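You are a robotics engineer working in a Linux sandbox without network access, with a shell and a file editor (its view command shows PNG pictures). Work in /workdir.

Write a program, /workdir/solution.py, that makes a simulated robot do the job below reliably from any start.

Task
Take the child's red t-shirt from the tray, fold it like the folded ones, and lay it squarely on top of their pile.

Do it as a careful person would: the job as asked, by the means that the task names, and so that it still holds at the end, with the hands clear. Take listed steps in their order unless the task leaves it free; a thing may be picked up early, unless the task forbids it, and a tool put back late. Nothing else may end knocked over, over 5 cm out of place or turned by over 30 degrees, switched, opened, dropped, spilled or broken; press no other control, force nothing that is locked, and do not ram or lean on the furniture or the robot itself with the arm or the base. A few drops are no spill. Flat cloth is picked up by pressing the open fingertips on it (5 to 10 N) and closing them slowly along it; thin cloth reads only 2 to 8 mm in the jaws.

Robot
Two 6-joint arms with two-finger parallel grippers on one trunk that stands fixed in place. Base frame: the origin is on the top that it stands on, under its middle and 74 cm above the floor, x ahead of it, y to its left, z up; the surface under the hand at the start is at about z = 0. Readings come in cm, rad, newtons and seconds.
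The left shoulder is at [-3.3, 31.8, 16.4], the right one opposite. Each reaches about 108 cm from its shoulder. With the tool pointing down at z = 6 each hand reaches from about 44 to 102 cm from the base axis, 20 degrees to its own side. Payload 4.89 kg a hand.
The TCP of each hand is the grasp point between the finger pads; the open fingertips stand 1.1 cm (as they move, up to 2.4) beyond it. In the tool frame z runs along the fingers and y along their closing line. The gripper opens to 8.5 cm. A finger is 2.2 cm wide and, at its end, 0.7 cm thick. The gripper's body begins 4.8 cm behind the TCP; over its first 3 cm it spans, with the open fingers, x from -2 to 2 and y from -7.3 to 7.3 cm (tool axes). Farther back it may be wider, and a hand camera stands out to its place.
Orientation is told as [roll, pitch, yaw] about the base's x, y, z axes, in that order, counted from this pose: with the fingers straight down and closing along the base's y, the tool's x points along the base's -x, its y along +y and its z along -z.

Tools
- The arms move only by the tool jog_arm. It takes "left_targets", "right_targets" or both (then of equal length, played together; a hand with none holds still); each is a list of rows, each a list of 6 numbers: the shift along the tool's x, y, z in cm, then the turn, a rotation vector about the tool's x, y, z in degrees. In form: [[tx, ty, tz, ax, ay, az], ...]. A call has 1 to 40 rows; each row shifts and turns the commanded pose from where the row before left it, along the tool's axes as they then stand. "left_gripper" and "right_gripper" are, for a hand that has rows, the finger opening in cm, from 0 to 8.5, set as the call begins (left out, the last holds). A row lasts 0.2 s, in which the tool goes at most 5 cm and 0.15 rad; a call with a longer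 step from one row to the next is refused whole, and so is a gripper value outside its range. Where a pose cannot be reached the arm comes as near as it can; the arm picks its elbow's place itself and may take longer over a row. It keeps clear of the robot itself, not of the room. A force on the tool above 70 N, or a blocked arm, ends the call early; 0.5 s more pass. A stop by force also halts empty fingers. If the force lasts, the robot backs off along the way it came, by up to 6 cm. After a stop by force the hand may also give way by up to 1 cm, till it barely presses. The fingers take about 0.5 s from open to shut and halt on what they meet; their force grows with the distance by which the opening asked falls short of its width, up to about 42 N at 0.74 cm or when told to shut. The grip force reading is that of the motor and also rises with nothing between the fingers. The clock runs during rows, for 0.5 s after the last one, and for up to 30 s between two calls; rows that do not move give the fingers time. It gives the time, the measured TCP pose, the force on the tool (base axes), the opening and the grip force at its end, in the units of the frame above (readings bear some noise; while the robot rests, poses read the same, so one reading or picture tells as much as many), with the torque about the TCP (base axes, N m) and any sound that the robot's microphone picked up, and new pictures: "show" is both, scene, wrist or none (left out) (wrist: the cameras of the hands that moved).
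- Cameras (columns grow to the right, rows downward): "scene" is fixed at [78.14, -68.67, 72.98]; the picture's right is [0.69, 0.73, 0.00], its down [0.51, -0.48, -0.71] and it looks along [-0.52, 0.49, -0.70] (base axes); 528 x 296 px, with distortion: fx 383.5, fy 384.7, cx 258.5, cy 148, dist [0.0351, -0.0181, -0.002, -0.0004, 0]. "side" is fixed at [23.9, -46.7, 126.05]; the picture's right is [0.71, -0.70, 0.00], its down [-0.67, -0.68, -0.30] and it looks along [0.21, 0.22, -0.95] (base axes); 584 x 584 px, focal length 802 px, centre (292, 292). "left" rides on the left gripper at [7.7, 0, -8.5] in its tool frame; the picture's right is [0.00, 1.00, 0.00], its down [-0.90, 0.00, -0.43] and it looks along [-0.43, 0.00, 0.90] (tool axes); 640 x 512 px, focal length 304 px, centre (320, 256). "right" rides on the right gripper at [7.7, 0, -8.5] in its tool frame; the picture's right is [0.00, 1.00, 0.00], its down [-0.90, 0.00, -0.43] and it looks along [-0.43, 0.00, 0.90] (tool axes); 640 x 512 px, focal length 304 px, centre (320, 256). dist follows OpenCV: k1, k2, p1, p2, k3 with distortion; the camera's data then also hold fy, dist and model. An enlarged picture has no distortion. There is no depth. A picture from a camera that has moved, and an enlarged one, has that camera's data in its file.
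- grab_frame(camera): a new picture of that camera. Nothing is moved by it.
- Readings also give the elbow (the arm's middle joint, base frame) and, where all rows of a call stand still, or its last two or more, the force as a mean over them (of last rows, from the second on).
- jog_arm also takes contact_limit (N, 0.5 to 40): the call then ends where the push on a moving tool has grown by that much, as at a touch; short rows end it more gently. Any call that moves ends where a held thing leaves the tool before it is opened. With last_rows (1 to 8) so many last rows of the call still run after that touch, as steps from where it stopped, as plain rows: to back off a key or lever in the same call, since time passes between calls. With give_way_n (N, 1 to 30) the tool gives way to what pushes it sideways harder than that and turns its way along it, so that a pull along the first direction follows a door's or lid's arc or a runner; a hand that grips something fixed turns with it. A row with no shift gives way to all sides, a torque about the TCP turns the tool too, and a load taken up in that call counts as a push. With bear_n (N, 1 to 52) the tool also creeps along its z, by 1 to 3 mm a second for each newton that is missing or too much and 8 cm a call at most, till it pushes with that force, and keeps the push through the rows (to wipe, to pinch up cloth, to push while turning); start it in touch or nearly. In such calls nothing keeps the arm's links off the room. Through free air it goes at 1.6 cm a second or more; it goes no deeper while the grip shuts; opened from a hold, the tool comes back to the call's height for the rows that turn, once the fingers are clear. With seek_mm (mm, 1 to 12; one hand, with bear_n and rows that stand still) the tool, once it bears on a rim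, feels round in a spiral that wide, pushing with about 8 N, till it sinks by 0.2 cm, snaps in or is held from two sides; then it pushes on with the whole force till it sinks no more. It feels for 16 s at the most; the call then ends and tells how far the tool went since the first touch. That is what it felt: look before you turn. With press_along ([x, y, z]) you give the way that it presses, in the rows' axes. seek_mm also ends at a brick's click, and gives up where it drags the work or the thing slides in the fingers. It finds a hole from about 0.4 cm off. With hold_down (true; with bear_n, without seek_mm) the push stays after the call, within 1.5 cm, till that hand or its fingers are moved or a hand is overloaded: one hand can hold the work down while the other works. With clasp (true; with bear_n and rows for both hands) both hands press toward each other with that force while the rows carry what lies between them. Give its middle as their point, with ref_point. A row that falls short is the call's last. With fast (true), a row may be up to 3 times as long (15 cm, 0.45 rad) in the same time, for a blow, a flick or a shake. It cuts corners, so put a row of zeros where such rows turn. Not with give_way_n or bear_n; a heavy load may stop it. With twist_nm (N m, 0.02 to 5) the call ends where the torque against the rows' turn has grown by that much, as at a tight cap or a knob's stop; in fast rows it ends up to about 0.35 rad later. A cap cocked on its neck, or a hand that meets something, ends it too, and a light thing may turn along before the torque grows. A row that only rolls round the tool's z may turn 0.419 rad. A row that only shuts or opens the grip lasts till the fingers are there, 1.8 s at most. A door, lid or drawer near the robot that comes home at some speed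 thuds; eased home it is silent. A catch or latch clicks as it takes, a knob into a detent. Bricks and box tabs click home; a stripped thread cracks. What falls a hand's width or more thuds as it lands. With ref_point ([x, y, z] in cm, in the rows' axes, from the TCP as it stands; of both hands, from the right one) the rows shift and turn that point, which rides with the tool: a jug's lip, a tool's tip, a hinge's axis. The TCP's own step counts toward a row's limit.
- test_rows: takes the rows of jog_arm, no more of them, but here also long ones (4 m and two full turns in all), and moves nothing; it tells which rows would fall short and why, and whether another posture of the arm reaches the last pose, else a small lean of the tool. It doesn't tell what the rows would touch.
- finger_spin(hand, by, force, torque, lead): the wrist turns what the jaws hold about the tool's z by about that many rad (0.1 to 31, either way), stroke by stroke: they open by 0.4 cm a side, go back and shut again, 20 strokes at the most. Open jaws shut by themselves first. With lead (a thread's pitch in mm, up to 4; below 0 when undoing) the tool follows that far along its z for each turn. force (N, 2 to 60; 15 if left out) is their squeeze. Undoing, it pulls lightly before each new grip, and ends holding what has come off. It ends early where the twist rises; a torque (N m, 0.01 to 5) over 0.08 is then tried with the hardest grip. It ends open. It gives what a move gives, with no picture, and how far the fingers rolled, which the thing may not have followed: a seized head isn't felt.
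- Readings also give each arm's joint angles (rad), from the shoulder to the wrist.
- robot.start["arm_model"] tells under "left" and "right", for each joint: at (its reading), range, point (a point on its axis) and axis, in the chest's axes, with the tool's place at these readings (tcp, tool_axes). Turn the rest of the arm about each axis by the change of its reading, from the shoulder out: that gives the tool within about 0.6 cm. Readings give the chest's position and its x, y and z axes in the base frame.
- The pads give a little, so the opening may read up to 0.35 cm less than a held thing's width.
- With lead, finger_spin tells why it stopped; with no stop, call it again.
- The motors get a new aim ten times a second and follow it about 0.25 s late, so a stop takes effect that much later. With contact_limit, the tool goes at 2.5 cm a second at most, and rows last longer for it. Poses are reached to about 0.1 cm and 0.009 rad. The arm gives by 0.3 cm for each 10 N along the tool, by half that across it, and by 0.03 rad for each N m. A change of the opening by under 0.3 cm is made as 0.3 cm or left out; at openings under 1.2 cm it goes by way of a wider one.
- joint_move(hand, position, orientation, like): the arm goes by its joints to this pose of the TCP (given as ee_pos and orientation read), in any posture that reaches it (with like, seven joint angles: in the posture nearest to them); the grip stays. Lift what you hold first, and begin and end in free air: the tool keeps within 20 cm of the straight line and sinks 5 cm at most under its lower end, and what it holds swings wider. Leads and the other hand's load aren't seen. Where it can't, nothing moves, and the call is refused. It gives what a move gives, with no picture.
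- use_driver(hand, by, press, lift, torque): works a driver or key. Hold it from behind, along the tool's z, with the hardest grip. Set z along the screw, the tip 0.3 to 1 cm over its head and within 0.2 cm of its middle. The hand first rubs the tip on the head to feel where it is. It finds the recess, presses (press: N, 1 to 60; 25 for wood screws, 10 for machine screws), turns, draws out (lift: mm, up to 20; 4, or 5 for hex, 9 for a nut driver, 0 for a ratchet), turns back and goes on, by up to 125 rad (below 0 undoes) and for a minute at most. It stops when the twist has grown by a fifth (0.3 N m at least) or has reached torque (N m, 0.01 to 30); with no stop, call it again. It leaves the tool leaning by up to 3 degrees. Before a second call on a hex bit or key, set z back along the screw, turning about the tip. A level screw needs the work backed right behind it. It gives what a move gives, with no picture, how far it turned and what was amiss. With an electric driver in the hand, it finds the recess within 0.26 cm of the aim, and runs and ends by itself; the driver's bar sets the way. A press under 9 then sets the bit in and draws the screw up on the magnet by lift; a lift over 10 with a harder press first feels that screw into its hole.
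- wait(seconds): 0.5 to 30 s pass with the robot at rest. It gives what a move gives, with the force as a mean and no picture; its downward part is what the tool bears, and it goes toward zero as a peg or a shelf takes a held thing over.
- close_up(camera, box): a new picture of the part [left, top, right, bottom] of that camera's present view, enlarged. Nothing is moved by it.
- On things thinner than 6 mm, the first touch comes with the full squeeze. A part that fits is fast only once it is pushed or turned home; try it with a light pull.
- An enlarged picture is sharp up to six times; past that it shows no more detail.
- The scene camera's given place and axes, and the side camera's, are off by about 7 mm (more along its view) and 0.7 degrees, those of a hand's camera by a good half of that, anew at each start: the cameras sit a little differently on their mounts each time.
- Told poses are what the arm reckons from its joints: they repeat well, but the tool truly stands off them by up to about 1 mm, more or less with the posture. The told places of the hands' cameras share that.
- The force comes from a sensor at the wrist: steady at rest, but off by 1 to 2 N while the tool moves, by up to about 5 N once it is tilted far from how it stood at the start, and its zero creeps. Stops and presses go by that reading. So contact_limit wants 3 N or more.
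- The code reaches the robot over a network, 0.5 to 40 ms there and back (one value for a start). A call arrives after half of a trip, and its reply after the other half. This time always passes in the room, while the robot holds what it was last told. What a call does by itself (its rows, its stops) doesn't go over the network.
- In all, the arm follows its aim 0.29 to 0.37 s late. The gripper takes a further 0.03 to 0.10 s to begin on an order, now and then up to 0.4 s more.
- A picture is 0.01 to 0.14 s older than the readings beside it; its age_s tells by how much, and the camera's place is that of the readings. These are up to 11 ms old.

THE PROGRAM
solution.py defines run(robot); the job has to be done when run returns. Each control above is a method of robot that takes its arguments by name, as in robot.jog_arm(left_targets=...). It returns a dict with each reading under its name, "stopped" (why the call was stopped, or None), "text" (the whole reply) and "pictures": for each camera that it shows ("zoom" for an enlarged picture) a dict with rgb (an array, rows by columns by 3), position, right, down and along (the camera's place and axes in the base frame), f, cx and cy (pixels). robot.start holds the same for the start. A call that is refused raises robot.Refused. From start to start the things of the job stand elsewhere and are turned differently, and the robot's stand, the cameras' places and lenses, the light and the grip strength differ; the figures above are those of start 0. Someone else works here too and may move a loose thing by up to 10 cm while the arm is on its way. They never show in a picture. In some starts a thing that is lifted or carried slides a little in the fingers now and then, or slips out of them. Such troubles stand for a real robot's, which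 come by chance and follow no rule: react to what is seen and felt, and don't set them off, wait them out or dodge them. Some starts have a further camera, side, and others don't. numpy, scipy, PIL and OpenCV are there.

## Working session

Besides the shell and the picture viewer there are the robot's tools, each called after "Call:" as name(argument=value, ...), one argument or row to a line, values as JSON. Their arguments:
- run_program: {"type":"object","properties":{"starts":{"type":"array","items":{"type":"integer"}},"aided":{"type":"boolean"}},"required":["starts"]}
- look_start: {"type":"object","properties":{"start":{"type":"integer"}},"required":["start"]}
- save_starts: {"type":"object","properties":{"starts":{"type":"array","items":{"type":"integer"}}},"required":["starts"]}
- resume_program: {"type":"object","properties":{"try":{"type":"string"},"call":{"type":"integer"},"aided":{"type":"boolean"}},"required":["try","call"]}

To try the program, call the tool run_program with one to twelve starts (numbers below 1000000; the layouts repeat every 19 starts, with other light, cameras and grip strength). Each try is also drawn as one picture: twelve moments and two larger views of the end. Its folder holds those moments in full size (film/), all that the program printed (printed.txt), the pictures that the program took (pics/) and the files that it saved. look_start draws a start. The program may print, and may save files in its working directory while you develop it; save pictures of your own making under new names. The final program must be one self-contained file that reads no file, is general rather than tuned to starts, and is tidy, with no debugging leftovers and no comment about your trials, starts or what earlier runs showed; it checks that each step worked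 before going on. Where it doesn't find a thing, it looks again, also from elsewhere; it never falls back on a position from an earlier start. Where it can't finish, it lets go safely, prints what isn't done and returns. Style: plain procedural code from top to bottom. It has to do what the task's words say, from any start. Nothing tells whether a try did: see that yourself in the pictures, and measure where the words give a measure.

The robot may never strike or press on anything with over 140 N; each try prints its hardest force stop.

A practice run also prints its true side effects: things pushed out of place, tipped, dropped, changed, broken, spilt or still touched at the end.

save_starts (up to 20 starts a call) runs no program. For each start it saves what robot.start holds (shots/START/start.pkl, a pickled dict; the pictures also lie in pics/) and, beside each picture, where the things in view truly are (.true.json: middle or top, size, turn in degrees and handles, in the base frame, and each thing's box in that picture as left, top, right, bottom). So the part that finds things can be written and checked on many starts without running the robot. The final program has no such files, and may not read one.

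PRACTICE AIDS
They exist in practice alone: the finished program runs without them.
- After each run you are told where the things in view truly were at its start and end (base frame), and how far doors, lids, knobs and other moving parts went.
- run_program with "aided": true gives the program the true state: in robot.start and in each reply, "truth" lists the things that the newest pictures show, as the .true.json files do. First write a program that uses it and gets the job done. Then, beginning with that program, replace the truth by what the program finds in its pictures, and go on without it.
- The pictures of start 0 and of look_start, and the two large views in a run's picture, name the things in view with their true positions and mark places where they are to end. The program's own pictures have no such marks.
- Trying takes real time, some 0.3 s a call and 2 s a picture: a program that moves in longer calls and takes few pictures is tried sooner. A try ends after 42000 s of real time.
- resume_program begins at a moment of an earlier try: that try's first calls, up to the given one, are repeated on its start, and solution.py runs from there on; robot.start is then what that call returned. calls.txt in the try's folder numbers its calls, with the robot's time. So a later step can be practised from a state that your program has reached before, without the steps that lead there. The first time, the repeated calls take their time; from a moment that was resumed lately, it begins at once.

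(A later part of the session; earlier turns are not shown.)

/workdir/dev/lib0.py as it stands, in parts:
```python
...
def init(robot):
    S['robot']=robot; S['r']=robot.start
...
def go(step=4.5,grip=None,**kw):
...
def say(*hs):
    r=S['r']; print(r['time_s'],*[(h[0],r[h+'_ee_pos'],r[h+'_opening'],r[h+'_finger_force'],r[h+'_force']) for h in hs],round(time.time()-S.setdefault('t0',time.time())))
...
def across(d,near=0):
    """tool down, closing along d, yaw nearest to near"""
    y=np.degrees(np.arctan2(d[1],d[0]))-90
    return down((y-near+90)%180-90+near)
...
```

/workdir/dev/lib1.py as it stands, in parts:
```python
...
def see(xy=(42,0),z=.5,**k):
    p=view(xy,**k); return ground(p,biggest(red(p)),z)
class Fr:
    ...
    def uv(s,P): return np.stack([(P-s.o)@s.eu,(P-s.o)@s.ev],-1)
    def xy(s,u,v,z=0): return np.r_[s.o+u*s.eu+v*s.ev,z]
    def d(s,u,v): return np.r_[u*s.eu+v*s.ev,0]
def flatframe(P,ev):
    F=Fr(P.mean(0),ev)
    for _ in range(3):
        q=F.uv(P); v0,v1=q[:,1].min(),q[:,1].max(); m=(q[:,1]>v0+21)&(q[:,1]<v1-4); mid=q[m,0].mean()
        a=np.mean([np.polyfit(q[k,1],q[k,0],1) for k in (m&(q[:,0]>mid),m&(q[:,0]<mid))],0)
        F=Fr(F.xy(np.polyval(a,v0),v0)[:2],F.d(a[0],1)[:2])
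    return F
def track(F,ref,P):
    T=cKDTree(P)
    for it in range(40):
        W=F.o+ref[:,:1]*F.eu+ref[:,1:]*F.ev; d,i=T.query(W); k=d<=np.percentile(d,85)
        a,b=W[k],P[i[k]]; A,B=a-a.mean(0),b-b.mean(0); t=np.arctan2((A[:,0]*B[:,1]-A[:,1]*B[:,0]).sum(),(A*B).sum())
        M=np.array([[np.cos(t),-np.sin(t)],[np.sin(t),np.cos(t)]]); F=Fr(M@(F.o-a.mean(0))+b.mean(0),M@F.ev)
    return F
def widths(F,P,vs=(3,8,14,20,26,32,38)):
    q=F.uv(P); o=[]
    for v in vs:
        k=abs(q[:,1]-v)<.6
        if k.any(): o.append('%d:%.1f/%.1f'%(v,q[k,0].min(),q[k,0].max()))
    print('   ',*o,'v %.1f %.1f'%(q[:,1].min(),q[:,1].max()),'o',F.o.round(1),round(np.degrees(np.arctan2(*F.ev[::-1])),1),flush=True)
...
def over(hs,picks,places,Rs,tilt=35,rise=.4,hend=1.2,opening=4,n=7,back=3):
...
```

Call:
run_program(
  starts=[9,28,47,66,85,104],
  aided=true,
)

```text
start 9: the program ran to its end; ended at 149 s after 82 calls; force stops 0; side effects: none; picture: runs/009_start9/film.png
truly, at the start (base frame, cm): small red t-shirt middle [50.2, -37.6, 3.9], its own corners (two of the hem, then the upper outer ends) [[54.7, -36.5, 0.7], [50.5, -36.3, 0.5], [44.7, -31.0, 0.5], [53.4, -47.5, 0.5]], the middle of its top edge [45.0, -39.7, 1.1], 20% lying open; wash tray middle [49.9, -38.3, 1.6], turned 97.0 degrees
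truly, at the end (base frame, cm): small red t-shirt middle [51.1, 34.2, 7.0], its own corners (two of the hem, then the upper outer ends) [[46.2, 28.9, 5.1], [44.2, 34.2, 6.2], [38.8, 38.6, 5.1], [49.9, 31.2, 7.8]], the middle of its top edge [40.8, 37.3, 5.1], 25% lying open; folded t-shirt middle [51.5, 35.0, 3.9], turned 93.0 degrees; folded t-shirt middle [51.4, 35.7, 1.8], turned 91.0 degrees; linen board middle [51.6, 35.5, 0.4], turned 92.0 degrees; wash tray middle [49.9, -38.3, 1.6], turned 97.0 degrees
0.0 0
pinch 8.6 [0.37, 0.2] [40.6, 40.9] [np.float64(3.24), np.float64(3.3)]
hem w 14.450890714233019
pinch 32.4 [0.41, 0.24] [40.5, 40.7] [np.float64(2.71), np.float64(2.66)]
[[2.0, -6.3, 5.3], [0.6, 5.7, 1.4]]
48.2 472
    3:-12.9/11.2 8:-19.2/19.6 14:-20.8/19.8 20:-16.3/16.3 26:-16.2/16.2 32:-16.3/16.3 38:-16.2/16.1 v 0.0 44.3 o [63.6  0.9] -179.0
1 hem [14.7 40.9] [14.7 40.9]
pinch 54.9 [0.31] [40.8] [np.float64(2.73)]
  end [[-1.4, 0.4, 1.5]]
    3:-13.1/10.0 8:-19.2/16.8 14:-20.7/20.4 20:-16.2/17.0 26:-16.1/10.2 32:-16.2/8.0 38:-16.2/7.2 v -0.3 44.4 o [63.3  0.4] 177.8
1 sl [18.7 13.6] [19.7 11. ]
pinch 68.4 [0.37] [40.6] [np.float64(2.82)]
  end [[-1.8, 0.3, -0.6]]
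    3:-12.9/8.8 8:-19.2/8.6 14:-20.7/8.8 20:-16.3/9.0 26:-16.2/9.0 32:-16.2/8.8 38:-16.2/7.8 v -0.2 44.5 o [63.4  0.5] 177.9
-1 hem [-14.7  41.8] [-14.6  41.8]
pinch 83.2 [0.27] [40.5] [np.float64(2.64)]
  end [[0.4, -1.0, 3.0]]
    3:-9.8/8.3 8:-16.6/8.5 14:-18.3/8.9 20:-18.8/9.2 26:-11.2/9.1 32:-9.3/8.9 38:-8.4/7.7 v 0.5 44.5 o [62.9  0.4] 179.3
-1 sl [-18.6  18.2] [-19.7  16.4]
pinch 96.8 [0.2] [40.8] [np.float64(2.79)]
  end [[0.6, -1.3, 1.4]]
    3:-7.8/8.1 8:-8.6/8.5 14:-8.6/9.1 20:-8.3/9.5 26:-8.6/9.2 32:-9.4/8.9 38:-8.6/7.7 v 0.4 44.4 o [62.8  0.4] 179.0
pinch 112.3 [0.17] [40.5] [np.float64(3.05)]
  end [[-0.4, -0.7, 1.4]]
    3:-7.7/7.9 7:-8.6/8.4 11:-9.0/8.8 15:-8.5/9.1 19:-8.3/9.7 v 0.6 24.0 o [62.2  1.3] -176.6
pile [51.8 35.2] [21.1 17.1] 3.7
pinch 133.3 [0.31] [41.2] [np.float64(3.09)]
  end [-1.2, -0.9, 1.2]
    3:-8.5/7.8 7:-9.2/9.0 11:-8.0/9.2 15:-7.6/8.4 19:-6.3/8.9 v -2.3 24.4 o [40.3 34.4] 3.7
{'name': 'small red t-shirt', 'centre': [51.1, 34.2, 7.0], 'corners': [[41.2, 27.3, 7.5], [60.8, 27.5, 8.2], [63.1, 37.9, 7.6], [41.0, 42.1, 4.8]], 'top_z': 11.1, 'own_corners': [[46.2, 28.9, 5.1], [44.2, 34.2, 6.2], [38.8, 38.6, 5.1], [49.9, 31.2, 7.8]], 'lies_open': 0.25, 'neck': [40.8, 37.3, 5.1]}
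148.6 1368

start 28: the program ran to its end; ended at 153 s after 82 calls; force stops 0; side effects: none; picture: runs/009_start28/film.png
truly, at the start (base frame, cm): small red t-shirt middle [50.1, -37.6, 3.9], its own corners (two of the hem, then the upper outer ends) [[54.7, -36.5, 0.7], [50.5, -36.3, 0.5], [44.7, -31.0, 0.5], [53.4, -47.5, 0.5]], the middle of its top edge [45.0, -39.7, 1.1], 20% lying open; folded t-shirt middle [51.5, 35.0, 3.9], turned 93.0 degrees; wash tray middle [49.8, -38.3, 1.6], turned 97.0 degrees
truly, at the end (base frame, cm): small red t-shirt middle [48.6, 37.3, 6.2], its own corners (two of the hem, then the upper outer ends) [[36.7, 36.9, 1.4], [40.9, 45.6, 2.5], [48.0, 33.9, 7.7], [48.1, 33.6, 5.9]], the middle of its top edge [39.0, 41.9, 4.2], 23% lying open; folded t-shirt middle [51.5, 35.0, 3.9], turned 93.0 degrees; folded t-shirt middle [51.4, 35.7, 1.8], turned 91.0 degrees; linen board middle [51.6, 35.5, 0.4], turned 92.0 degrees; wash tray middle [49.8, -38.3, 1.6], turned 97.0 degrees
0.0 0
pinch 11.7 [0.43, 0.23] [8.3, 26.5] [np.float64(3.19), np.float64(3.19)]
hem w 14.246060305305711
pinch 35.0 [0.41, 0.23] [26.7, 26.3] [np.float64(2.63), np.float64(2.68)]
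[[0.8, -2.9, 0.4], [0.6, 2.1, 1.0]]
49.4 514
    3:-11.4/10.8 8:-18.2/16.8 14:-19.2/18.8 20:-16.2/16.0 26:-16.0/16.1 32:-16.0/16.1 38:-15.7/15.7 v 0.0 43.8 o [63.9  0.8] -179.8
1 sl [18.9 12.2] [18.9 12.2]
pinch 56.3 [0.35] [27.0] [np.float64(2.76)]
  end [[0.0, -0.8, 1.0]]
    3:-11.6/7.6 8:-18.2/7.8 14:-19.2/7.8 20:-16.2/7.8 26:-16.0/9.2 32:-16.0/13.3 38:-15.7/15.4 v 0.0 43.8 o [63.9  0.9] -179.8
1 hem [13.6 35.7] [14.1 40.2]
pinch 71.2 [0.35] [26.6] [np.float64(2.6)]
  end [[1.2, -0.2, 2.4]]
    3:-11.4/7.5 8:-18.3/7.8 14:-19.2/7.7 20:-16.1/7.9 26:-16.0/7.8 32:-16.0/8.0 38:-15.8/7.9 v 0.1 44.4 o [63.4  1.1] -179.0
-1 sl [-18.5  17. ] [-18.4  17.1]
pinch 84.1 [0.35] [26.8] [np.float64(2.57)]
  end [[-0.4, 0.4, -0.3]]
    3:-7.3/7.6 8:-7.4/7.8 14:-7.5/7.6 20:-7.7/7.9 26:-8.1/7.8 32:-10.7/8.1 38:-15.0/7.9 v 0.1 43.8 o [63.6 -0.7] 179.4
-1 hem [-12.4  35.9] [-14.5  41.1]
pinch 98.4 [0.23] [26.8] [np.float64(2.56)]
  end [[-0.4, 0.4, 0.0]]
    3:-7.3/7.6 8:-7.3/7.8 14:-7.7/7.7 20:-8.0/8.0 26:-8.3/7.9 32:-8.8/8.1 38:-8.9/7.9 v 0.3 44.6 o [63.2 -0.9] 178.7
pinch 116.2 [0.49] [4.7] [np.float64(2.8)]
  end [[-0.7, 0.0, 0.2]]
    3:-7.8/7.6 7:-7.7/8.0 11:-7.7/8.0 15:-7.5/8.7 19:-7.6/8.7 v -0.2 20.4 o [63.4 -1.4] 178.7
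pile [44.4 38.3] [0.6 2. ] -23.1
pinch 135.8 [0.81] [24.1] [np.float64(3.51)]
  end [-1.1, 0.3, 0.0]
    7:-7.4/7.4 11:-8.7/7.8 15:-9.1/7.5 19:-8.9/7.6 v 4.3 25.3 o [33.9 42.8] -23.1
{'name': 'small red t-shirt', 'centre': [48.6, 37.3, 6.2], 'corners': [[36.1, 33.7, 1.3], [52.8, 26.6, 7.4], [59.7, 40.8, 7.8], [42.1, 47.9, 4.7]], 'top_z': 10.1, 'own_corners': [[36.7, 36.9, 1.4], [40.9, 45.6, 2.5], [48.0, 33.9, 7.7], [48.1, 33.6, 5.9]], 'lies_open': 0.23, 'neck': [39.0, 41.9, 4.2]}
152.7 1535

start 47: the program crashed; ended at 128 s after 69 calls; force stops 0; side effects: none; picture: runs/009_start47/film.png
truly, at the start (base frame, cm): small red t-shirt middle [50.2, -37.6, 3.9], its own corners (two of the hem, then the upper outer ends) [[54.7, -36.5, 0.7], [50.5, -36.3, 0.5], [44.7, -31.0, 0.5], [53.4, -47.5, 0.5]], the middle of its top edge [45.0, -39.7, 1.1], 20% lying open; wash tray middle [49.9, -38.3, 1.6], turned 97.0 degrees
truly, at the end (base frame, cm): small red t-shirt middle [51.2, 0.9, 1.5], its own corners (two of the hem, then the upper outer ends) [[65.0, -2.5, 0.2], [63.6, 3.7, 0.2], [48.6, 0.1, 1.5], [49.3, -0.9, 2.8]], the middle of its top edge [59.7, 0.8, 0.2], 26% lying open; wash tray middle [49.9, -38.3, 1.6], turned 97.0 degrees; folded t-shirt middle [51.5, 35.0, 3.9], turned 93.0 degrees; folded t-shirt middle [51.4, 35.7, 1.8], turned 91.0 degrees
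0.0 0
pinch 7.2 [0.36, 0.24] [30.8, 31.4] [np.float64(3.27), np.float64(3.23)]
hem w 13.350094832615063
pinch 30.3 [0.36, 0.27] [30.7, 30.6] [np.float64(2.79), np.float64(2.69)]
[[1.2, -2.8, 2.8], [0.6, 2.8, 1.5]]
45.8 425
    3:-11.8/11.0 8:-18.7/20.2 14:-20.1/20.8 20:-16.2/16.2 26:-16.2/16.1 32:-16.1/16.0 38:-15.4/15.3 v -0.0 43.7 o [63.6  1. ] -179.5
1 hem [14. 41.] [14. 41.]
pinch 52.3 [0.33] [30.4] [np.float64(2.78)]
  end [[0.7, 1.2, 4.4]]
    3:-12.0/9.4 8:-18.8/16.8 14:-20.0/19.0 20:-16.2/15.2 26:-15.9/10.1 32:-15.9/8.6 38:-15.4/7.7 v -0.1 44.0 o [63.2  1.1] 178.9
-1 hem [-13.8  41.3] [-13.7  41.2]
pinch 66.0 [0.33] [30.8] [np.float64(2.64)]
  end [[0.4, 1.1, 0.0]]
    3:-10.4/9.0 8:-16.3/16.7 14:-17.9/18.9 20:-15.6/15.4 26:-10.9/10.4 32:-9.5/8.5 38:-8.5/7.8 v 0.6 44.0 o [63.1  1.2] 179.8
1 sl [17.1 14.5] [19.2 12.1]
pinch 79.3 [0.39] [31.2] [np.float64(2.81)]
  end [[0.0, 1.2, 2.2]]
    3:-10.2/7.9 8:-16.1/7.9 14:-17.9/7.9 20:-15.7/8.0 26:-11.0/8.2 32:-9.4/8.4 38:-8.6/8.0 v 0.8 44.0 o [63.   1.3] 179.9
-1 sl [-16.6  12.2] [-18.6  13.5]
pinch 93.5 [0.36] [31.1] [np.float64(2.63)]
  end [[-0.5, 0.7, -0.6]]
    3:-6.6/7.2 8:-6.8/7.4 14:-7.8/7.8 20:-8.8/8.1 26:-9.1/8.3 32:-9.9/8.5 38:-8.8/8.0 v 0.6 43.9 o [63.   1.1] 179.8
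pinch 110.9 [0.27, 0.39] [30.4, 30.4] [np.float64(2.74), np.float64(2.91)]
  end [[0.1, -0.5, 0.2], [0.0, 0.3, 1.9]]
    3:-7.5/8.7 7:-7.7/8.6 11:-7.9/9.0 15:-8.8/8.9 19:-9.6/8.6 v 0.3 24.1 o [66.1 -0.2] 175.4
Traceback (most recent call last):
  File "solution.py", line 32, in run
    pic=view((48,30)); Y=ground(pic,biggest(yellow(pic)),4.6); (c,wh,ang)=cv2.minAreaRect(Y.astype('f4')); ang=np.radians((ang+45)%90-45); print('pile',np.round(c,1),np.round(wh,1),np.degrees(ang).round(1))
                                    ~~~~~~~^^^^^^^^^^^^^
  File "/workdir/dev/lib1.py", line 9, in biggest
    return max(cs,key=cv2.contourArea)[:,0]
           ~~~^^^^^^^^^^^^^^^^^^^^^^^^
ValueError: max() iterable argument is empty

start 66: the program crashed; ended at 138 s after 68 calls; force stops 0; side effects: none; picture: runs/009_start66/film.png
truly, at the start (base frame, cm): small red t-shirt middle [50.1, -37.6, 3.9], its own corners (two of the hem, then the upper outer ends) [[54.7, -36.5, 0.7], [50.5, -36.3, 0.5], [44.7, -31.0, 0.5], [53.4, -47.5, 0.5]], the middle of its top edge [45.0, -39.7, 1.1], 20% lying open; wash tray middle [49.8, -38.3, 1.6], turned 97.0 degrees; folded t-shirt middle [51.5, 35.0, 3.9], turned 93.0 degrees
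truly, at the end (base frame, cm): small red t-shirt middle [50.1, 0.5, 1.6], its own corners (two of the hem, then the upper outer ends) [[59.2, -2.0, 3.1], [62.7, 3.5, 1.6], [51.0, 1.0, 1.9], [50.1, -3.2, 2.3]], the middle of its top edge [61.2, 0.6, 0.2], 26% lying open; wash tray middle [49.8, -38.3, 1.6], turned 97.0 degrees; folded t-shirt middle [51.5, 35.0, 3.9], turned 93.0 degrees; folded t-shirt middle [51.4, 35.7, 1.8], turned 91.0 degrees
0.0 0
pinch 7.5 [0.35, 0.19] [31.6, 31.5] [np.float64(3.25), np.float64(3.32)]
hem w 13.908116422133581
pinch 32.0 [0.43, 0.24] [30.9, 30.6] [np.float64(2.79), np.float64(2.68)]
[[1.6, -3.0, 3.1], [0.5, 3.7, 0.9]]
48.3 454
    3:-12.0/10.7 8:-18.3/18.7 14:-20.6/19.2 20:-16.1/16.2 26:-16.0/16.1 32:-16.0/16.1 38:-15.8/15.8 v 0.0 44.2 o [63.9  0.4] 179.5
1 hem [14.1 41.1] [14.1 41.1]
pinch 55.0 [0.35] [30.8] [np.float64(2.77)]
  end [[1.4, -1.8, 3.2]]
    3:-12.0/10.1 8:-18.5/16.9 14:-20.5/19.8 20:-16.2/15.9 26:-16.0/10.7 32:-15.9/8.8 38:-15.6/8.1 v -0.0 44.3 o [63.8  0.6] 179.6
1 sl [18.  13.8] [18.9 11.9]
pinch 74.0 [0.35] [30.9] [np.float64(2.86)]
  end [[0.8, -2.8, 1.7]]
    3:-12.0/8.3 8:-18.5/8.6 14:-20.5/8.8 20:-16.2/9.1 26:-16.1/9.2 32:-16.0/9.1 38:-15.7/8.3 v -0.1 44.4 o [63.7  0.6] 179.6
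-1 hem [-14.6  41.8] [-14.7  41.6]
pinch 88.7 [0.24] [30.6] [np.float64(2.69)]
  end [[-1.2, 1.2, -0.7]]
short left 4.0 ["left hand out of reach, approached as far as the arm can: row 2 (row 2: the arm would meet the robot's body; short by 1.4 cm and 0.0 rad)"]
    3:-9.7/8.2 8:-16.9/8.6 14:-18.1/8.8 20:-18.8/9.1 26:-10.9/9.1 32:-10.3/9.0 38:-9.9/8.1 v 0.5 44.7 o [63.6  0.5] -179.9
-1 sl [-17.2  18.1] [-19.3  15.8]
pinch 108.3 [0.41] [10.6] [np.float64(2.84)]
  end [[-1.0, 1.0, -0.6]]
    3:-9.1/8.1 8:-9.0/8.5 14:-8.5/8.9 20:-8.8/9.2 26:-9.3/9.2 32:-9.7/9.0 38:-9.8/8.1 v 0.3 44.6 o [63.5  0.7] -179.9
pinch 124.8 [0.24] [30.8] [np.float64(2.75)]
  end [[-0.3, -2.7, 2.0]]
    3:-7.5/8.2 7:-8.8/8.6 11:-8.9/9.0 15:-9.0/9.4 19:-8.9/9.6 v 0.4 23.4 o [63.1  0.8] -177.7
Traceback (most recent call last):
  File "solution.py", line 32, in run
    pic=view((48,30)); Y=ground(pic,biggest(yellow(pic)),4.6); (c,wh,ang)=cv2.minAreaRect(Y.astype('f4')); ang=np.radians((ang+45)%90-45); print('pile',np.round(c,1),np.round(wh,1),np.degrees(ang).round(1))
                                    ~~~~~~~^^^^^^^^^^^^^
  File "/workdir/dev/lib1.py", line 9, in biggest
    return max(cs,key=cv2.contourArea)[:,0]
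           ~~~^^^^^^^^^^^^^^^^^^^^^^^^
ValueError: max() iterable argument is empty

start 85: the program ran to its end; ended at 160 s after 82 calls; force stops 0; side effects: none; picture: runs/009_start85/film.png
truly, at the start (base frame, cm): small red t-shirt middle [50.1, -37.6, 3.9], its own corners (two of the hem, then the upper outer ends) [[54.7, -36.5, 0.7], [50.5, -36.3, 0.5], [44.7, -31.0, 0.5], [53.4, -47.5, 0.5]], the middle of its top edge [45.0, -39.7, 1.1], 20% lying open; wash tray middle [49.8, -38.3, 1.6], turned 97.0 degrees
truly, at the end (base frame, cm): small red t-shirt middle [50.6, 34.8, 6.5], its own corners (two of the hem, then the upper outer ends) [[38.4, 26.8, 5.9], [35.0, 40.0, 1.8], [53.1, 38.1, 5.5], [54.0, 30.6, 6.7]], the middle of its top edge [41.3, 31.7, 7.6], 27% lying open; folded t-shirt middle [51.5, 35.0, 3.9], turned 93.0 degrees; linen board middle [51.6, 35.5, 0.4], turned 92.0 degrees; wash tray middle [49.8, -38.3, 1.6], turned 97.0 degrees
0.0 0
pinch 12.0 [0.43, 0.2] [11.7, 44.1] [np.float64(3.23), np.float64(3.38)]
hem w 14.472807922839086
pinch 39.6 [0.43, 0.24] [10.3, 43.4] [np.float64(2.69), np.float64(2.64)]
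[[0.5, -5.3, 0.9], [0.5, 4.4, 1.0]]
55.0 584
    3:-12.6/11.0 8:-19.3/20.2 14:-20.9/20.6 20:-16.5/16.2 26:-16.1/16.2 32:-16.1/16.0 38:-15.8/15.8 v -0.0 44.4 o [63.5  0.9] -179.6
1 hem [14.2 40.6] [14.2 40.6]
pinch 61.8 [0.36] [44.0] [np.float64(2.69)]
  end [[3.0, -2.0, 1.0]]
    3:-12.4/9.8 8:-19.4/16.6 14:-21.0/19.6 20:-16.5/15.7 26:-16.2/10.1 32:-16.0/8.1 38:-15.7/7.5 v -0.6 45.0 o [63.   0.8] 178.2
1 sl [16.2  9.8] [19.4  9.8]
pinch 75.5 [0.24] [43.9] [np.float64(2.71)]
  end [[3.0, -3.3, -0.4]]
    3:-12.4/6.7 8:-19.4/7.2 14:-21.1/8.2 20:-16.4/9.1 26:-16.2/9.0 32:-16.0/8.3 38:-15.8/7.9 v -0.4 44.4 o [62.9  1. ] 178.5
-1 hem [-14.5  41.7] [-14.7  41.4]
pinch 90.6 [0.24] [43.7] [np.float64(2.73)]
  end [[-2.0, 0.7, -0.1]]
    3:-10.0/6.8 8:-16.6/7.4 14:-18.6/8.2 20:-19.1/9.0 26:-10.9/9.0 32:-9.7/8.3 38:-9.3/7.7 v 0.3 45.0 o [62.9  0.9] 179.3
-1 sl [-16.5   9.8] [-18.1   9.8]
pinch 104.4 [0.24] [43.8] [np.float64(2.72)]
  end [[-1.8, 0.1, -0.5]]
    3:-7.2/6.3 8:-7.8/7.1 14:-8.7/8.2 20:-9.3/9.0 26:-10.3/9.0 32:-10.2/8.3 38:-9.5/7.8 v 0.1 45.1 o [62.8  0.7] 178.8
pinch 123.9 [0.89] [5.9] [np.float64(2.94)]
  end [[-1.2, -1.0, -1.4]]
    3:-7.2/6.2 7:-9.5/7.8 11:-10.2/8.3 15:-9.7/9.1 19:-9.5/9.3 v -0.5 21.0 o [66.3  1.5] -176.9
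pile [45.1 34.6] [ 6.3 13.2] 6.5
pinch 144.5 [0.89] [36.4] [np.float64(3.63)]
  end [-2.8, -0.7, -3.5]
    3:-6.5/-4.7 7:-8.2/8.8 11:-8.9/9.0 15:-9.0/8.9 19:-9.3/8.8 v 2.8 26.8 o [33.7 33.3] 6.5
{'name': 'small red t-shirt', 'centre': [50.6, 34.8, 6.5], 'corners': [[35.0, 40.0, 1.8], [39.2, 26.0, 3.9], [60.4, 28.3, 7.0], [55.2, 45.6, 6.4]], 'top_z': 10.5, 'own_corners': [[38.4, 26.8, 5.9], [35.0, 40.0, 1.8], [53.1, 38.1, 5.5], [54.0, 30.6, 6.7]], 'lies_open': 0.27, 'neck': [41.3, 31.7, 7.6]}
160.4 1601

start 104: the program ran to its end; ended at 169 s after 82 calls; force stops 0; side effects: none; picture: runs/009_start104/film.png
truly, at the start (base frame, cm): small red t-shirt middle [50.2, -37.6, 3.9], its own corners (two of the hem, then the upper outer ends) [[54.7, -36.5, 0.7], [50.5, -36.3, 0.5], [44.7, -31.0, 0.5], [53.4, -47.5, 0.5]], the middle of its top edge [45.0, -39.7, 1.1], 20% lying open; wash tray middle [49.9, -38.3, 1.6], turned 97.0 degrees
truly, at the end (base frame, cm): small red t-shirt middle [42.9, 37.8, 5.3], its own corners (two of the hem, then the upper outer ends) [[38.3, 42.6, 1.1], [47.0, 49.7, 3.9], [37.7, 34.0, 2.7], [34.8, 36.4, 0.1]], the middle of its top edge [34.6, 42.0, 1.5], 26% lying open; folded t-shirt middle [51.5, 35.0, 3.9], turned 93.0 degrees; folded t-shirt middle [51.4, 35.7, 1.8], turned 91.0 degrees; linen board middle [51.6, 35.5, 0.4], turned 92.0 degrees; wash tray middle [49.9, -38.3, 1.6], turned 97.0 degrees
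0.0 0
pinch 8.7 [0.36, 0.24] [39.7, 40.0] [np.float64(3.14), np.float64(3.2)]
hem w 13.919246140662331
pinch 36.2 [0.41, 0.29] [13.4, 40.3] [np.float64(2.69), np.float64(2.63)]
[[0.7, -2.8, 0.8], [0.8, 2.8, 3.3]]
52.3 528
    3:-12.1/10.8 8:-18.7/18.8 14:-20.8/20.7 20:-16.1/16.2 26:-16.1/16.2 32:-16.0/16.0 38:-15.7/15.8 v -0.0 43.9 o [63.7  0.3] -179.7
1 hem [13.7 40.3] [13.7 40.3]
pinch 60.5 [0.41] [39.9] [np.float64(2.65)]
  end [[0.1, 3.0, 11.4]]
    3:-12.6/10.3 8:-19.1/16.9 14:-21.4/20.3 20:-16.1/17.1 26:-15.9/11.9 32:-15.9/10.1 38:-15.8/8.3 v -0.1 44.0 o [62.6  1.4] -177.3
1 sl [18.5 14.3] [19.6 12. ]
pinch 77.1 [0.53] [25.5] [np.float64(2.64)]
  end [[-0.1, 0.4, 2.5]]
    3:-12.6/6.5 8:-18.9/6.2 14:-21.4/6.0 20:-16.1/5.8 26:-16.0/5.7 32:-15.9/6.7 38:-15.9/8.7 v -0.0 43.9 o [62.6  1.5] -177.2
-1 hem [-14.1  40.4] [-13.7  40.9]
pinch 97.5 [0.41] [8.8] [np.float64(2.6)]
  end [[0.4, -2.6, 4.4]]
    3:-9.3/5.2 8:-16.3/5.4 14:-19.0/5.9 20:-19.6/6.1 26:-13.0/6.2 32:-11.2/6.7 38:-8.8/8.5 v 0.5 44.2 o [62.3  0.7] -179.0
-1 sl [-18.9  17.2] [-19.2  14.9]
pinch 114.3 [0.36] [39.9] [np.float64(2.67)]
  end [[0.3, -2.1, 3.7]]
    3:-6.9/5.1 8:-5.8/5.4 14:-6.0/5.9 20:-6.0/6.2 26:-5.9/6.2 32:-6.9/6.6 38:-7.2/8.4 v 0.3 44.1 o [62.2  0.4] -179.6
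pinch 131.0 [0.24] [39.2] [np.float64(2.88)]
  end [[-0.5, -0.9, 0.5]]
    3:-6.7/5.1 7:-6.1/5.3 11:-6.0/5.7 15:-5.9/8.1 19:-5.7/10.9 v 1.0 25.0 o [61.8  1. ] -175.8
pile [44.2 38.1] [1.2 2.9] -26.0
pinch 152.2 [0.31] [40.0] [np.float64(3.48)]
  end [-1.8, 0.0, 1.0]
    3:-4.3/10.7 7:-5.4/9.7 11:-10.0/9.1 15:-9.2/7.5 19:-7.3/5.1 v 0.2 23.2 o [33.9 43.1] -26.0
{'name': 'small red t-shirt', 'centre': [42.9, 37.8, 5.3], 'corners': [[34.0, 45.2, 0.4], [30.1, 31.9, 1.0], [55.7, 34.9, 7.5], [47.0, 49.7, 3.9]], 'top_z': 9.3, 'own_corners': [[38.3, 42.6, 1.1], [47.0, 49.7, 3.9], [37.7, 34.0, 2.7], [34.8, 36.4, 0.1]], 'lies_open': 0.26, 'neck': [34.6, 42.0, 1.5]}
169.2 1571
```

```bash
cd /workdir; ls runs/009_start9/pics | grep png | tr '\n' ' '; F=""; for s in 9 28 47 66 85 104; do L=($(ls runs/009_start$s/pics/*_left.png)); F="$F ${L[2]} ${L[4]} ${L[6]} ${L[7]} ${L[9]:--}"; done; python dev/ortho.py 5 5.5 25 $F
```

```text
000_left.png 000_right.png 000_scene.png 000_side.png 015_left.png 028_left.png 040_left.png 051_left.png 063_left.png 074_left.png 085_left.png 088_left.png 095_scene.png 096_side.png 098_scene.png 099_side.png 103_left.png 
```

View /tmp/m.png

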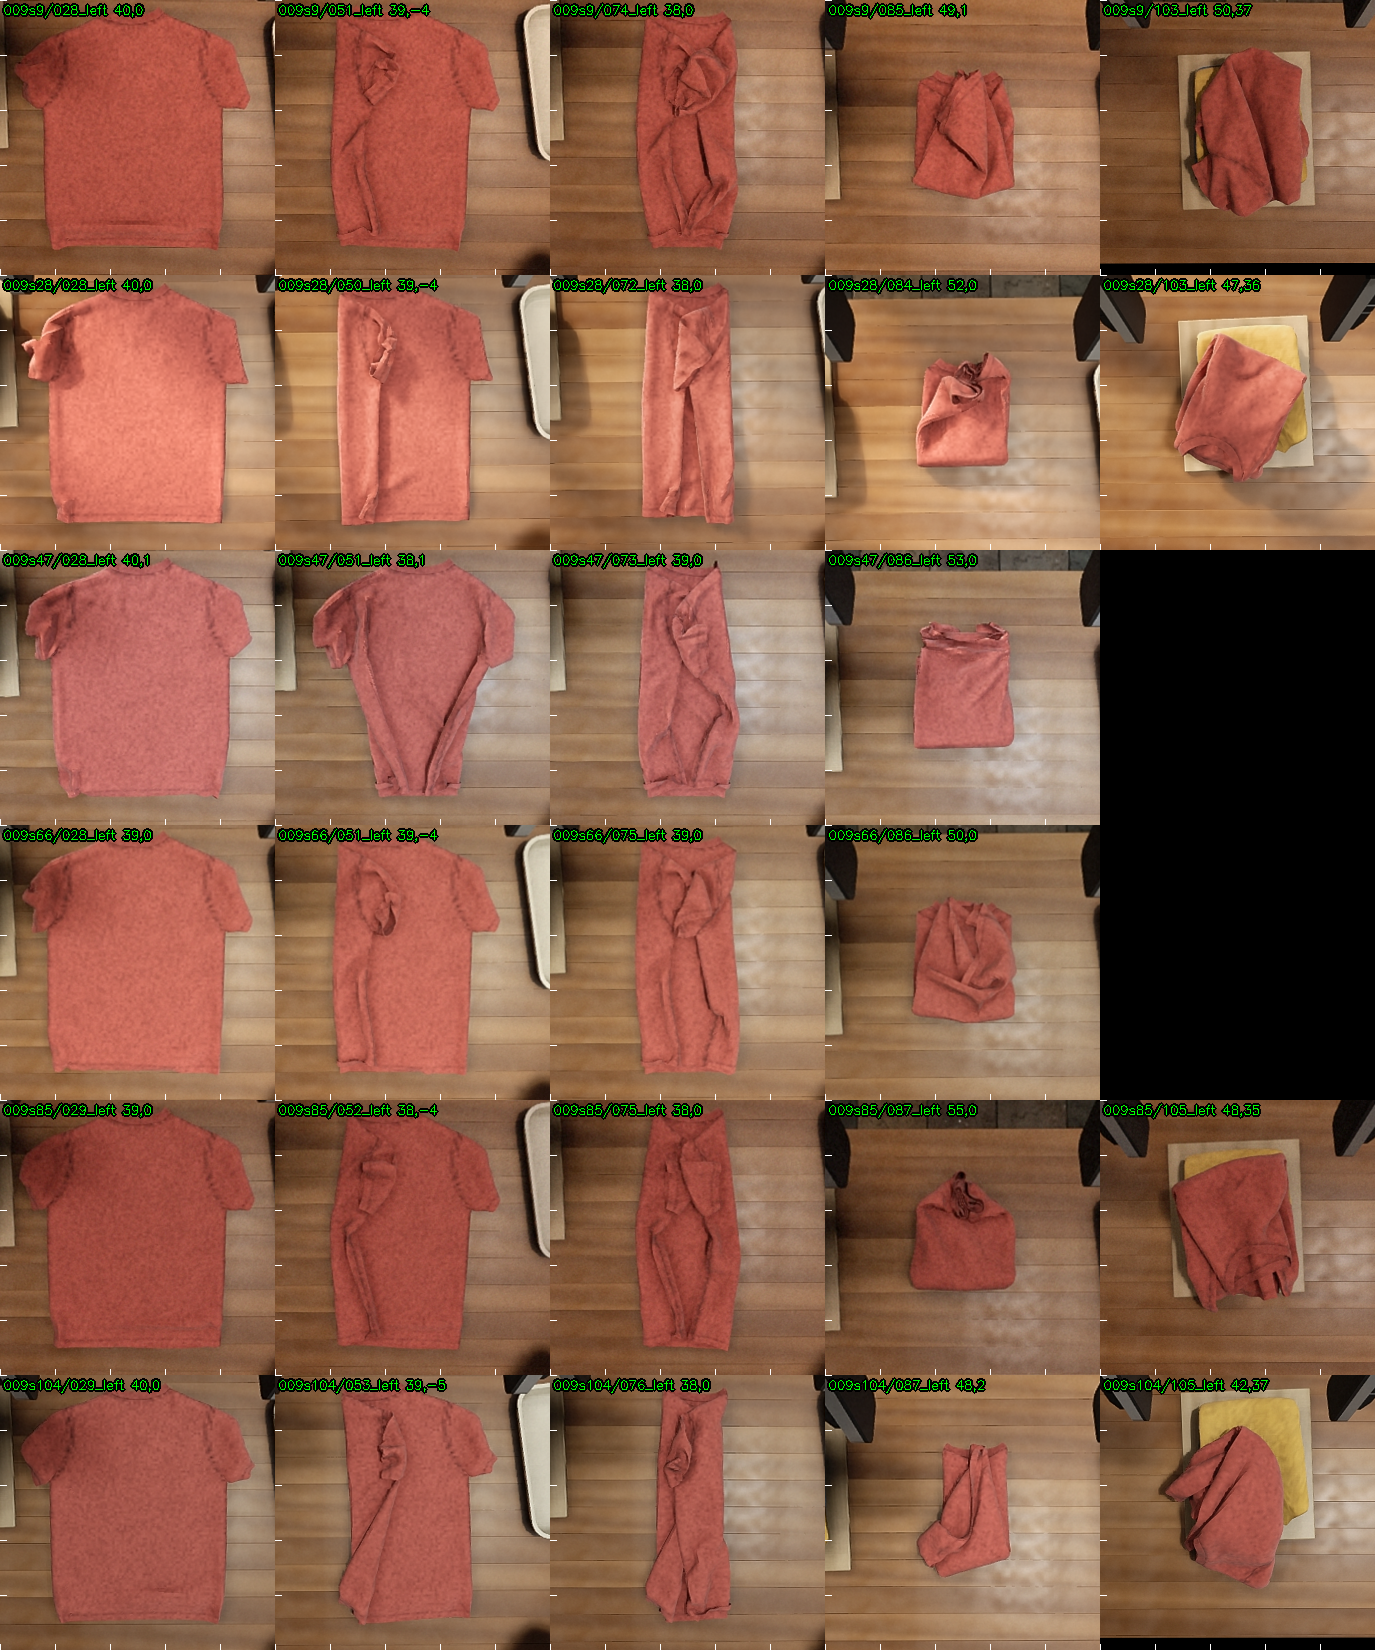

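```bash
cd /workdir
python - <<'EOF'
import cv2,glob,numpy as np
rows=[]
for s in (28,85):
    fs=sorted(glob.glob(f'/workdir/runs/009_start{s}/pics/*.png'))
    sc=[f for f in fs if 'scene' in f][1:]; L=[f for f in fs if 'left' in f]
    ims=[cv2.resize(cv2.imread(f),None,fx=1.2,fy=1.2)[:355,100:600] for f in sc]
    a=cv2.imread(L[-1]); ims.append(cv2.resize(a[110:330,170:480],(500,355),interpolation=cv2.INTER_CUBIC))
    rows.append(np.hstack(ims))
cv2.imwrite('/tmp/m.png',np.vstack(rows))
EOF
grep -n grab_frame runs/009_start28/calls.txt | head -8; ls runs/009_start28 runs/009_start28/film
```

```text
11:11 27.5 s grab_frame
21:21 49.4 s grab_frame
30:30 64.2 s grab_frame
39:39 78.1 s grab_frame
48:48 92.3 s grab_frame
57:57 105.4 s grab_frame
66:66 126.2 s grab_frame
68:68 128.4 s grab_frame
runs/009_start28:
calls.txt
film
film.png
pics
printed.txt
solution.py

runs/009_start28/film:
00_0s.png
01_12s.png
02_27s.png
03_47s.png
04_60s.png
05_73s.png
06_88s.png
07_100s.png
08_116s.png
09_139s.png
10_147s.png
11_153s.png
```

View /tmp/m.png

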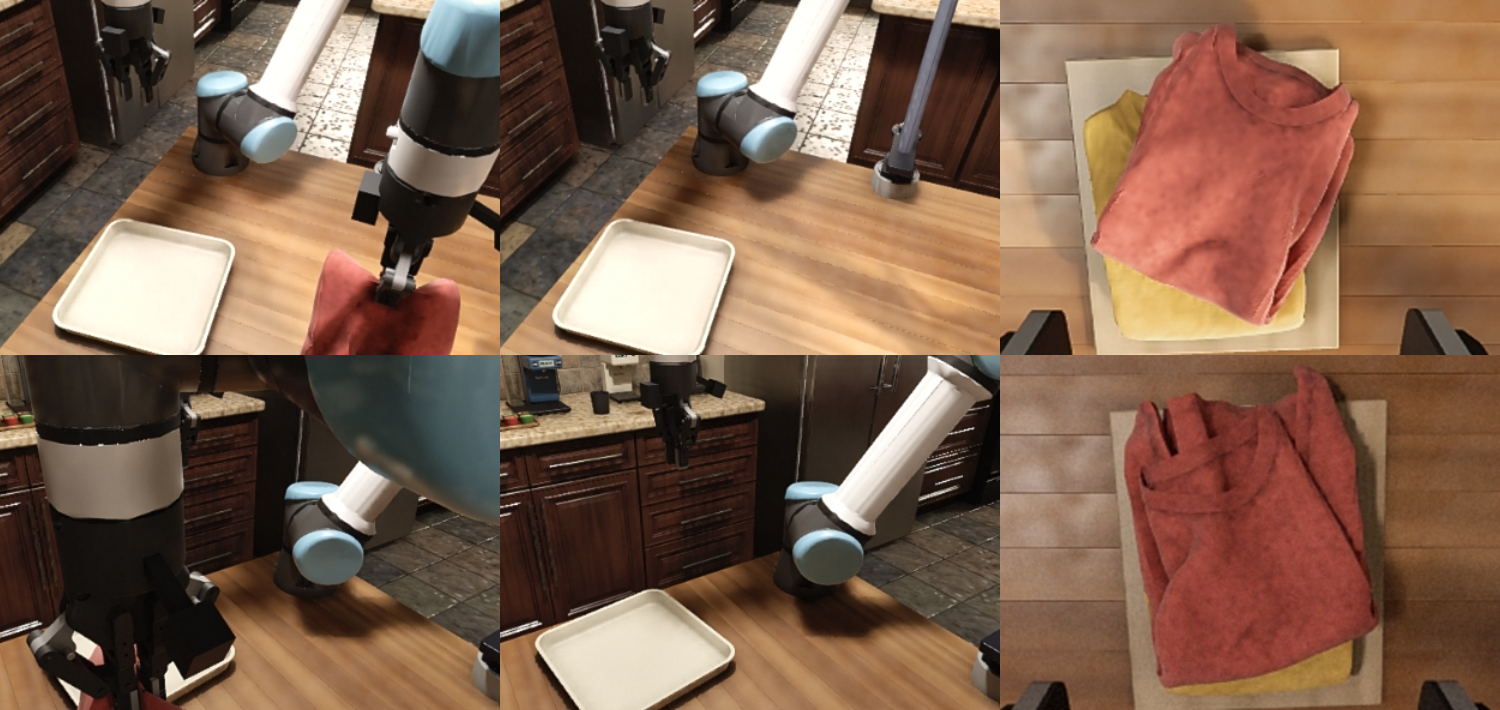

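```bash
cd /workdir && cat >> dev/lib1.py <<'EOF'
def variant():
    import fcntl
    with open('/workdir/dev/counter','a+') as f:
        fcntl.flock(f,fcntl.LOCK_EX); f.seek(0); n=len(f.read()); f.write('x')
    return n
def point(q,s,what):
    if what=='hem':
        c=q[np.argmax(s*q[:,0]+q[:,1])]; k=(abs(q[:,1]-c[1]+2.5)<.5)&(s*q[:,0]>0); return np.array([q[k,0].mean()-s*.9,c[1]-2.5])
    k=q[q[:,1]<21]; c=k[np.argmax(s*k[:,0])]; n=k[np.linalg.norm(k-c,axis=1)<4.5].mean(0); return c+(n-c)/np.linalg.norm(n-c)*1.8
def sides(P,ufs=10.4,ufh=9.8):
    F=flatframe(P,(-1,0)); widths(F,P); flat=F.uv(P)
    for s,what in [(1,'sl'),(1,'hem'),(-1,'sl'),(-1,'hem')]:
        q=F.uv(P); a=point(q,s,what); m=point(flat,s,what); uf=ufs
        if what=='hem':
            uf=ufh; c=flat[np.argmax(s*flat[:,0]+flat[:,1])]; m=np.array([m[0],m[1]-1.5])
        print(s,what,a.round(1),m.round(1)); R=across(F.d(1,0))
        go(left=(F.xy(*a,16),R))
        over(['left'],[F.xy(*a)],[F.xy(s*2*uf-m[0],m[1])],[R],hend=1.2 if what=='hem' else 1.8)
        P=see(); F=track(F,q[s*q[:,0]<3],P); widths(F,P)
    return F,P
EOF
rm -f dev/counter; cat > solution.py <<'EOF'
import sys; sys.path.insert(0,'/workdir/dev')
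from lib1 import *
def run(robot):
    init(robot); V=variant(); print('V',V,time.ctime())
    P=see(); F,P=sides(P,*[(10.4,9.8),(10.4,8.8)][V%2]); say(); print(time.ctime())
EOF
```

```text
(no output)
```

Call:
resume_program(
  try="009_start28",
  call=20,
  aided=true,
)

```text
start 28: the program ran to its end; ended at 115 s after 38 calls; force stops 0; side effects: none; picture: runs/010_start28/film.png
truly, at the start (base frame, cm): small red t-shirt middle [50.1, -37.6, 3.9], its own corners (two of the hem, then the upper outer ends) [[54.7, -36.5, 0.7], [50.5, -36.3, 0.5], [44.7, -31.0, 0.5], [53.4, -47.5, 0.5]], the middle of its top edge [45.0, -39.7, 1.1], 20% lying open; folded t-shirt middle [51.5, 35.0, 3.9], turned 93.0 degrees; wash tray middle [49.8, -38.3, 1.6], turned 97.0 degrees
truly, at the end (base frame, cm): small red t-shirt middle [42.8, -0.2, 0.8], its own corners (two of the hem, then the upper outer ends) [[21.6, -4.5, 2.1], [22.6, 5.6, 2.1], [51.4, 1.3, 1.7], [51.1, -6.3, 1.4]], the middle of its top edge [62.8, -0.8, 0.4], 53% lying open; wash tray middle [49.8, -38.3, 1.6], turned 97.0 degrees
V 0 Sat Jan  2 00:23:59 2027
    3:-11.5/11.1 8:-18.1/17.0 14:-19.1/18.7 20:-16.2/16.1 26:-16.0/16.1 32:-16.0/16.0 38:-15.7/15.7 v -0.0 43.7 o [63.9  0.7] 180.0
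1 sl [19.  12.2] [19.  12.2]
pinch 60.9 [0.49] [4.2] [np.float64(2.79)]
  end [[0.4, -0.5, 0.0]]
    3:-11.5/9.2 8:-18.2/9.1 14:-19.3/9.5 20:-16.2/9.3 26:-16.1/9.5 32:-16.0/11.6 38:-15.6/14.7 v 0.1 43.9 o [63.7  1. ] -179.6
1 hem [13.3 37.5] [14.1 38.8]
pinch 79.4 [0.43] [5.5] [np.float64(2.6)]
  end [[0.4, -0.4, 0.1]]
    3:-11.9/8.9 8:-18.2/9.0 14:-19.3/9.4 20:-16.2/9.4 26:-16.0/9.2 32:-16.0/8.8 38:-15.6/8.8 v 0.1 44.1 o [63.8  1.1] -179.5
-1 sl [-18.4  17. ] [-18.5  17. ]
pinch 92.3 [0.41] [26.9] [np.float64(2.54)]
  end [[-0.6, 0.2, 0.0]]
    3:-7.9/9.0 8:-8.2/8.9 14:-8.3/9.2 20:-8.6/9.3 26:-9.0/9.2 32:-11.0/9.3 38:-14.7/8.9 v 0.2 43.9 o [64.1 -0.8] 178.8
-1 hem [-13.4  37.8] [-14.6  39.6]
pinch 107.9 [0.23] [26.8] [np.float64(2.57)]
  end [[0.1, 0.5, 0.1]]
    3:-7.8/9.0 8:-8.3/9.0 14:-8.6/9.3 20:-9.3/9.3 26:-9.9/9.2 32:-10.0/9.0 38:-9.8/8.9 v 0.4 44.0 o [64.1 -0.9] 178.8
114.9 0
Sat Jan  2 00:30:30 2027
```

Call:
resume_program(
  try="009_start66",
  call=20,
  aided=true,
)

```text
start 66: the program ran to its end; ended at 112 s after 38 calls; force stops 0; side effects: none; picture: runs/011_start66/film.png
truly, at the start (base frame, cm): small red t-shirt middle [50.1, -37.6, 3.9], its own corners (two of the hem, then the upper outer ends) [[54.7, -36.5, 0.7], [50.5, -36.3, 0.5], [44.7, -31.0, 0.5], [53.4, -47.5, 0.5]], the middle of its top edge [45.0, -39.7, 1.1], 20% lying open; wash tray middle [49.8, -38.3, 1.6], turned 97.0 degrees; folded t-shirt middle [51.5, 35.0, 3.9], turned 93.0 degrees
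truly, at the end (base frame, cm): small red t-shirt middle [42.6, -0.1, 0.9], its own corners (two of the hem, then the upper outer ends) [[21.6, -1.1, 1.0], [22.5, 2.1, 2.9], [51.1, 0.2, 1.4], [49.8, -5.3, 2.2]], the middle of its top edge [62.7, -0.2, 0.2], 49% lying open; wash tray middle [49.8, -38.3, 1.6], turned 97.0 degrees
V 1 Sat Jan  2 00:36:02 2027
    3:-11.9/10.3 8:-18.3/18.4 14:-20.4/19.5 20:-16.1/16.3 26:-16.1/16.2 32:-16.0/16.0 38:-15.7/15.9 v 0.0 44.3 o [64.   0.5] 179.5
1 sl [18.9 12.3] [18.9 12.3]
pinch 60.6 [0.49] [8.1] [np.float64(2.85)]
  end [[1.0, -1.9, 1.2]]
    3:-11.3/9.0 8:-18.4/9.4 14:-20.6/9.5 20:-16.1/9.6 26:-16.1/9.7 32:-15.9/12.3 38:-15.7/14.7 v 0.2 44.2 o [64.   0.7] 179.7
1 hem [13.6 38.3] [14.2 39.7]
pinch 76.0 [0.41] [30.8] [np.float64(2.68)]
  end [[1.5, -1.7, 1.4]]
    3:-11.7/9.0 8:-18.3/9.3 14:-20.6/9.4 20:-16.0/9.3 26:-15.9/9.0 32:-15.8/8.3 38:-15.8/7.5 v 0.2 44.4 o [63.9  0.7] 179.2
-1 sl [-19.4  15.8] [-19.3  16. ]
pinch 89.7 [0.41] [31.0] [np.float64(2.8)]
  end [[-1.5, 1.0, -0.7]]
    3:-7.7/8.8 8:-9.0/9.3 14:-8.9/9.4 20:-9.2/9.4 26:-9.8/9.0 32:-10.4/8.3 38:-11.0/7.6 v 0.2 44.6 o [63.9 -1. ] 177.3
-1 hem [-10.3  41.3] [-14.6  40. ]
pinch 104.5 [0.41] [30.6] [np.float64(2.96)]
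  end [[-0.4, -0.6, 2.7]]
    3:-7.7/9.0 8:-8.9/9.3 14:-8.8/9.4 20:-9.1/9.3 26:-9.0/8.8 32:-8.2/8.4 38:-7.6/7.6 v 0.3 44.6 o [63.8 -0.9] 179.0
111.7 0
Sat Jan  2 00:44:07 2027
```

```bash
cd /workdir; python dev/ortho.py 4 7 25 $(ls runs/010_start28/pics/*_left.png | tail -4) $(ls runs/011_start66/pics/*_left.png | tail -4)
```

```text
(no output)
```

View /tmp/m.png

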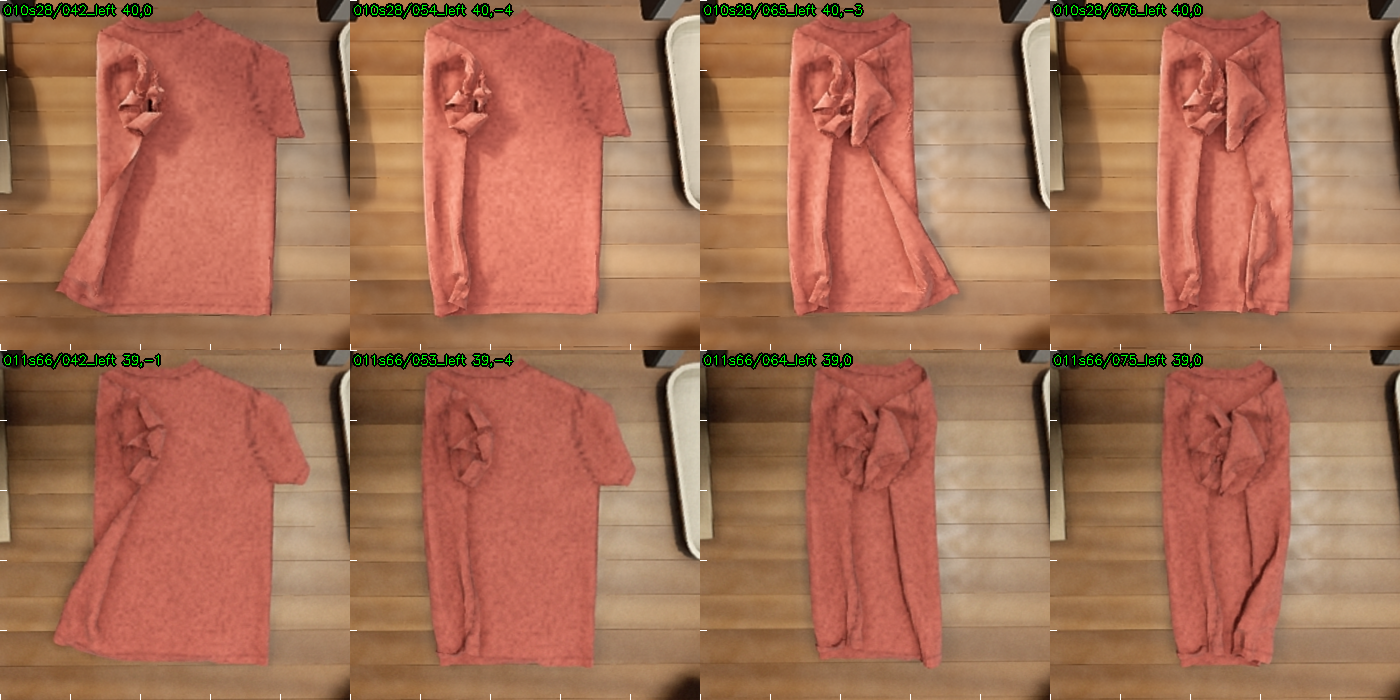

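```bash
cd /workdir && python - <<'EOF'
import cv2,glob,json,numpy as np
def crop(f,xy,z,half=11,N=330):
    p=json.load(open(f[:-3]+'json')); im=cv2.imread(f)
    t=half-np.arange(N)/N*2*half; P=np.stack(np.broadcast_arrays(xy[0]+t[:,None],xy[1]+t[None,:],z),-1)
    d=P-np.array(p['position']); x=d@p['right'];y=d@p['down'];w=d@p['along']
    o=cv2.remap(im,(x/w*p['f']+p['cx']).astype('f4'),(y/w*p['f']+p['cy']).astype('f4'),cv2.INTER_CUBIC)
    o=np.clip(o.astype('f4')*200/np.percentile(o[...,2],90),0,255).astype('u1'); return o
rows=[]
for s in (28,47,66):
    d=f'runs/009_start{s}/pics/'; L=sorted(glob.glob(d+'*_left.png'))
    rows.append(np.hstack([crop(d+'000_right.png',(48,-38),1.,14),crop(d+'000_side.png',(48,-38),1.,14),crop(L[1],(49,17),.7),crop(L[1],(49,-17),.7),crop(L[2],(53,16),.7)]))
cv2.imwrite('/tmp/m.png',np.vstack(rows))
EOF
```

```text
(no output)
```

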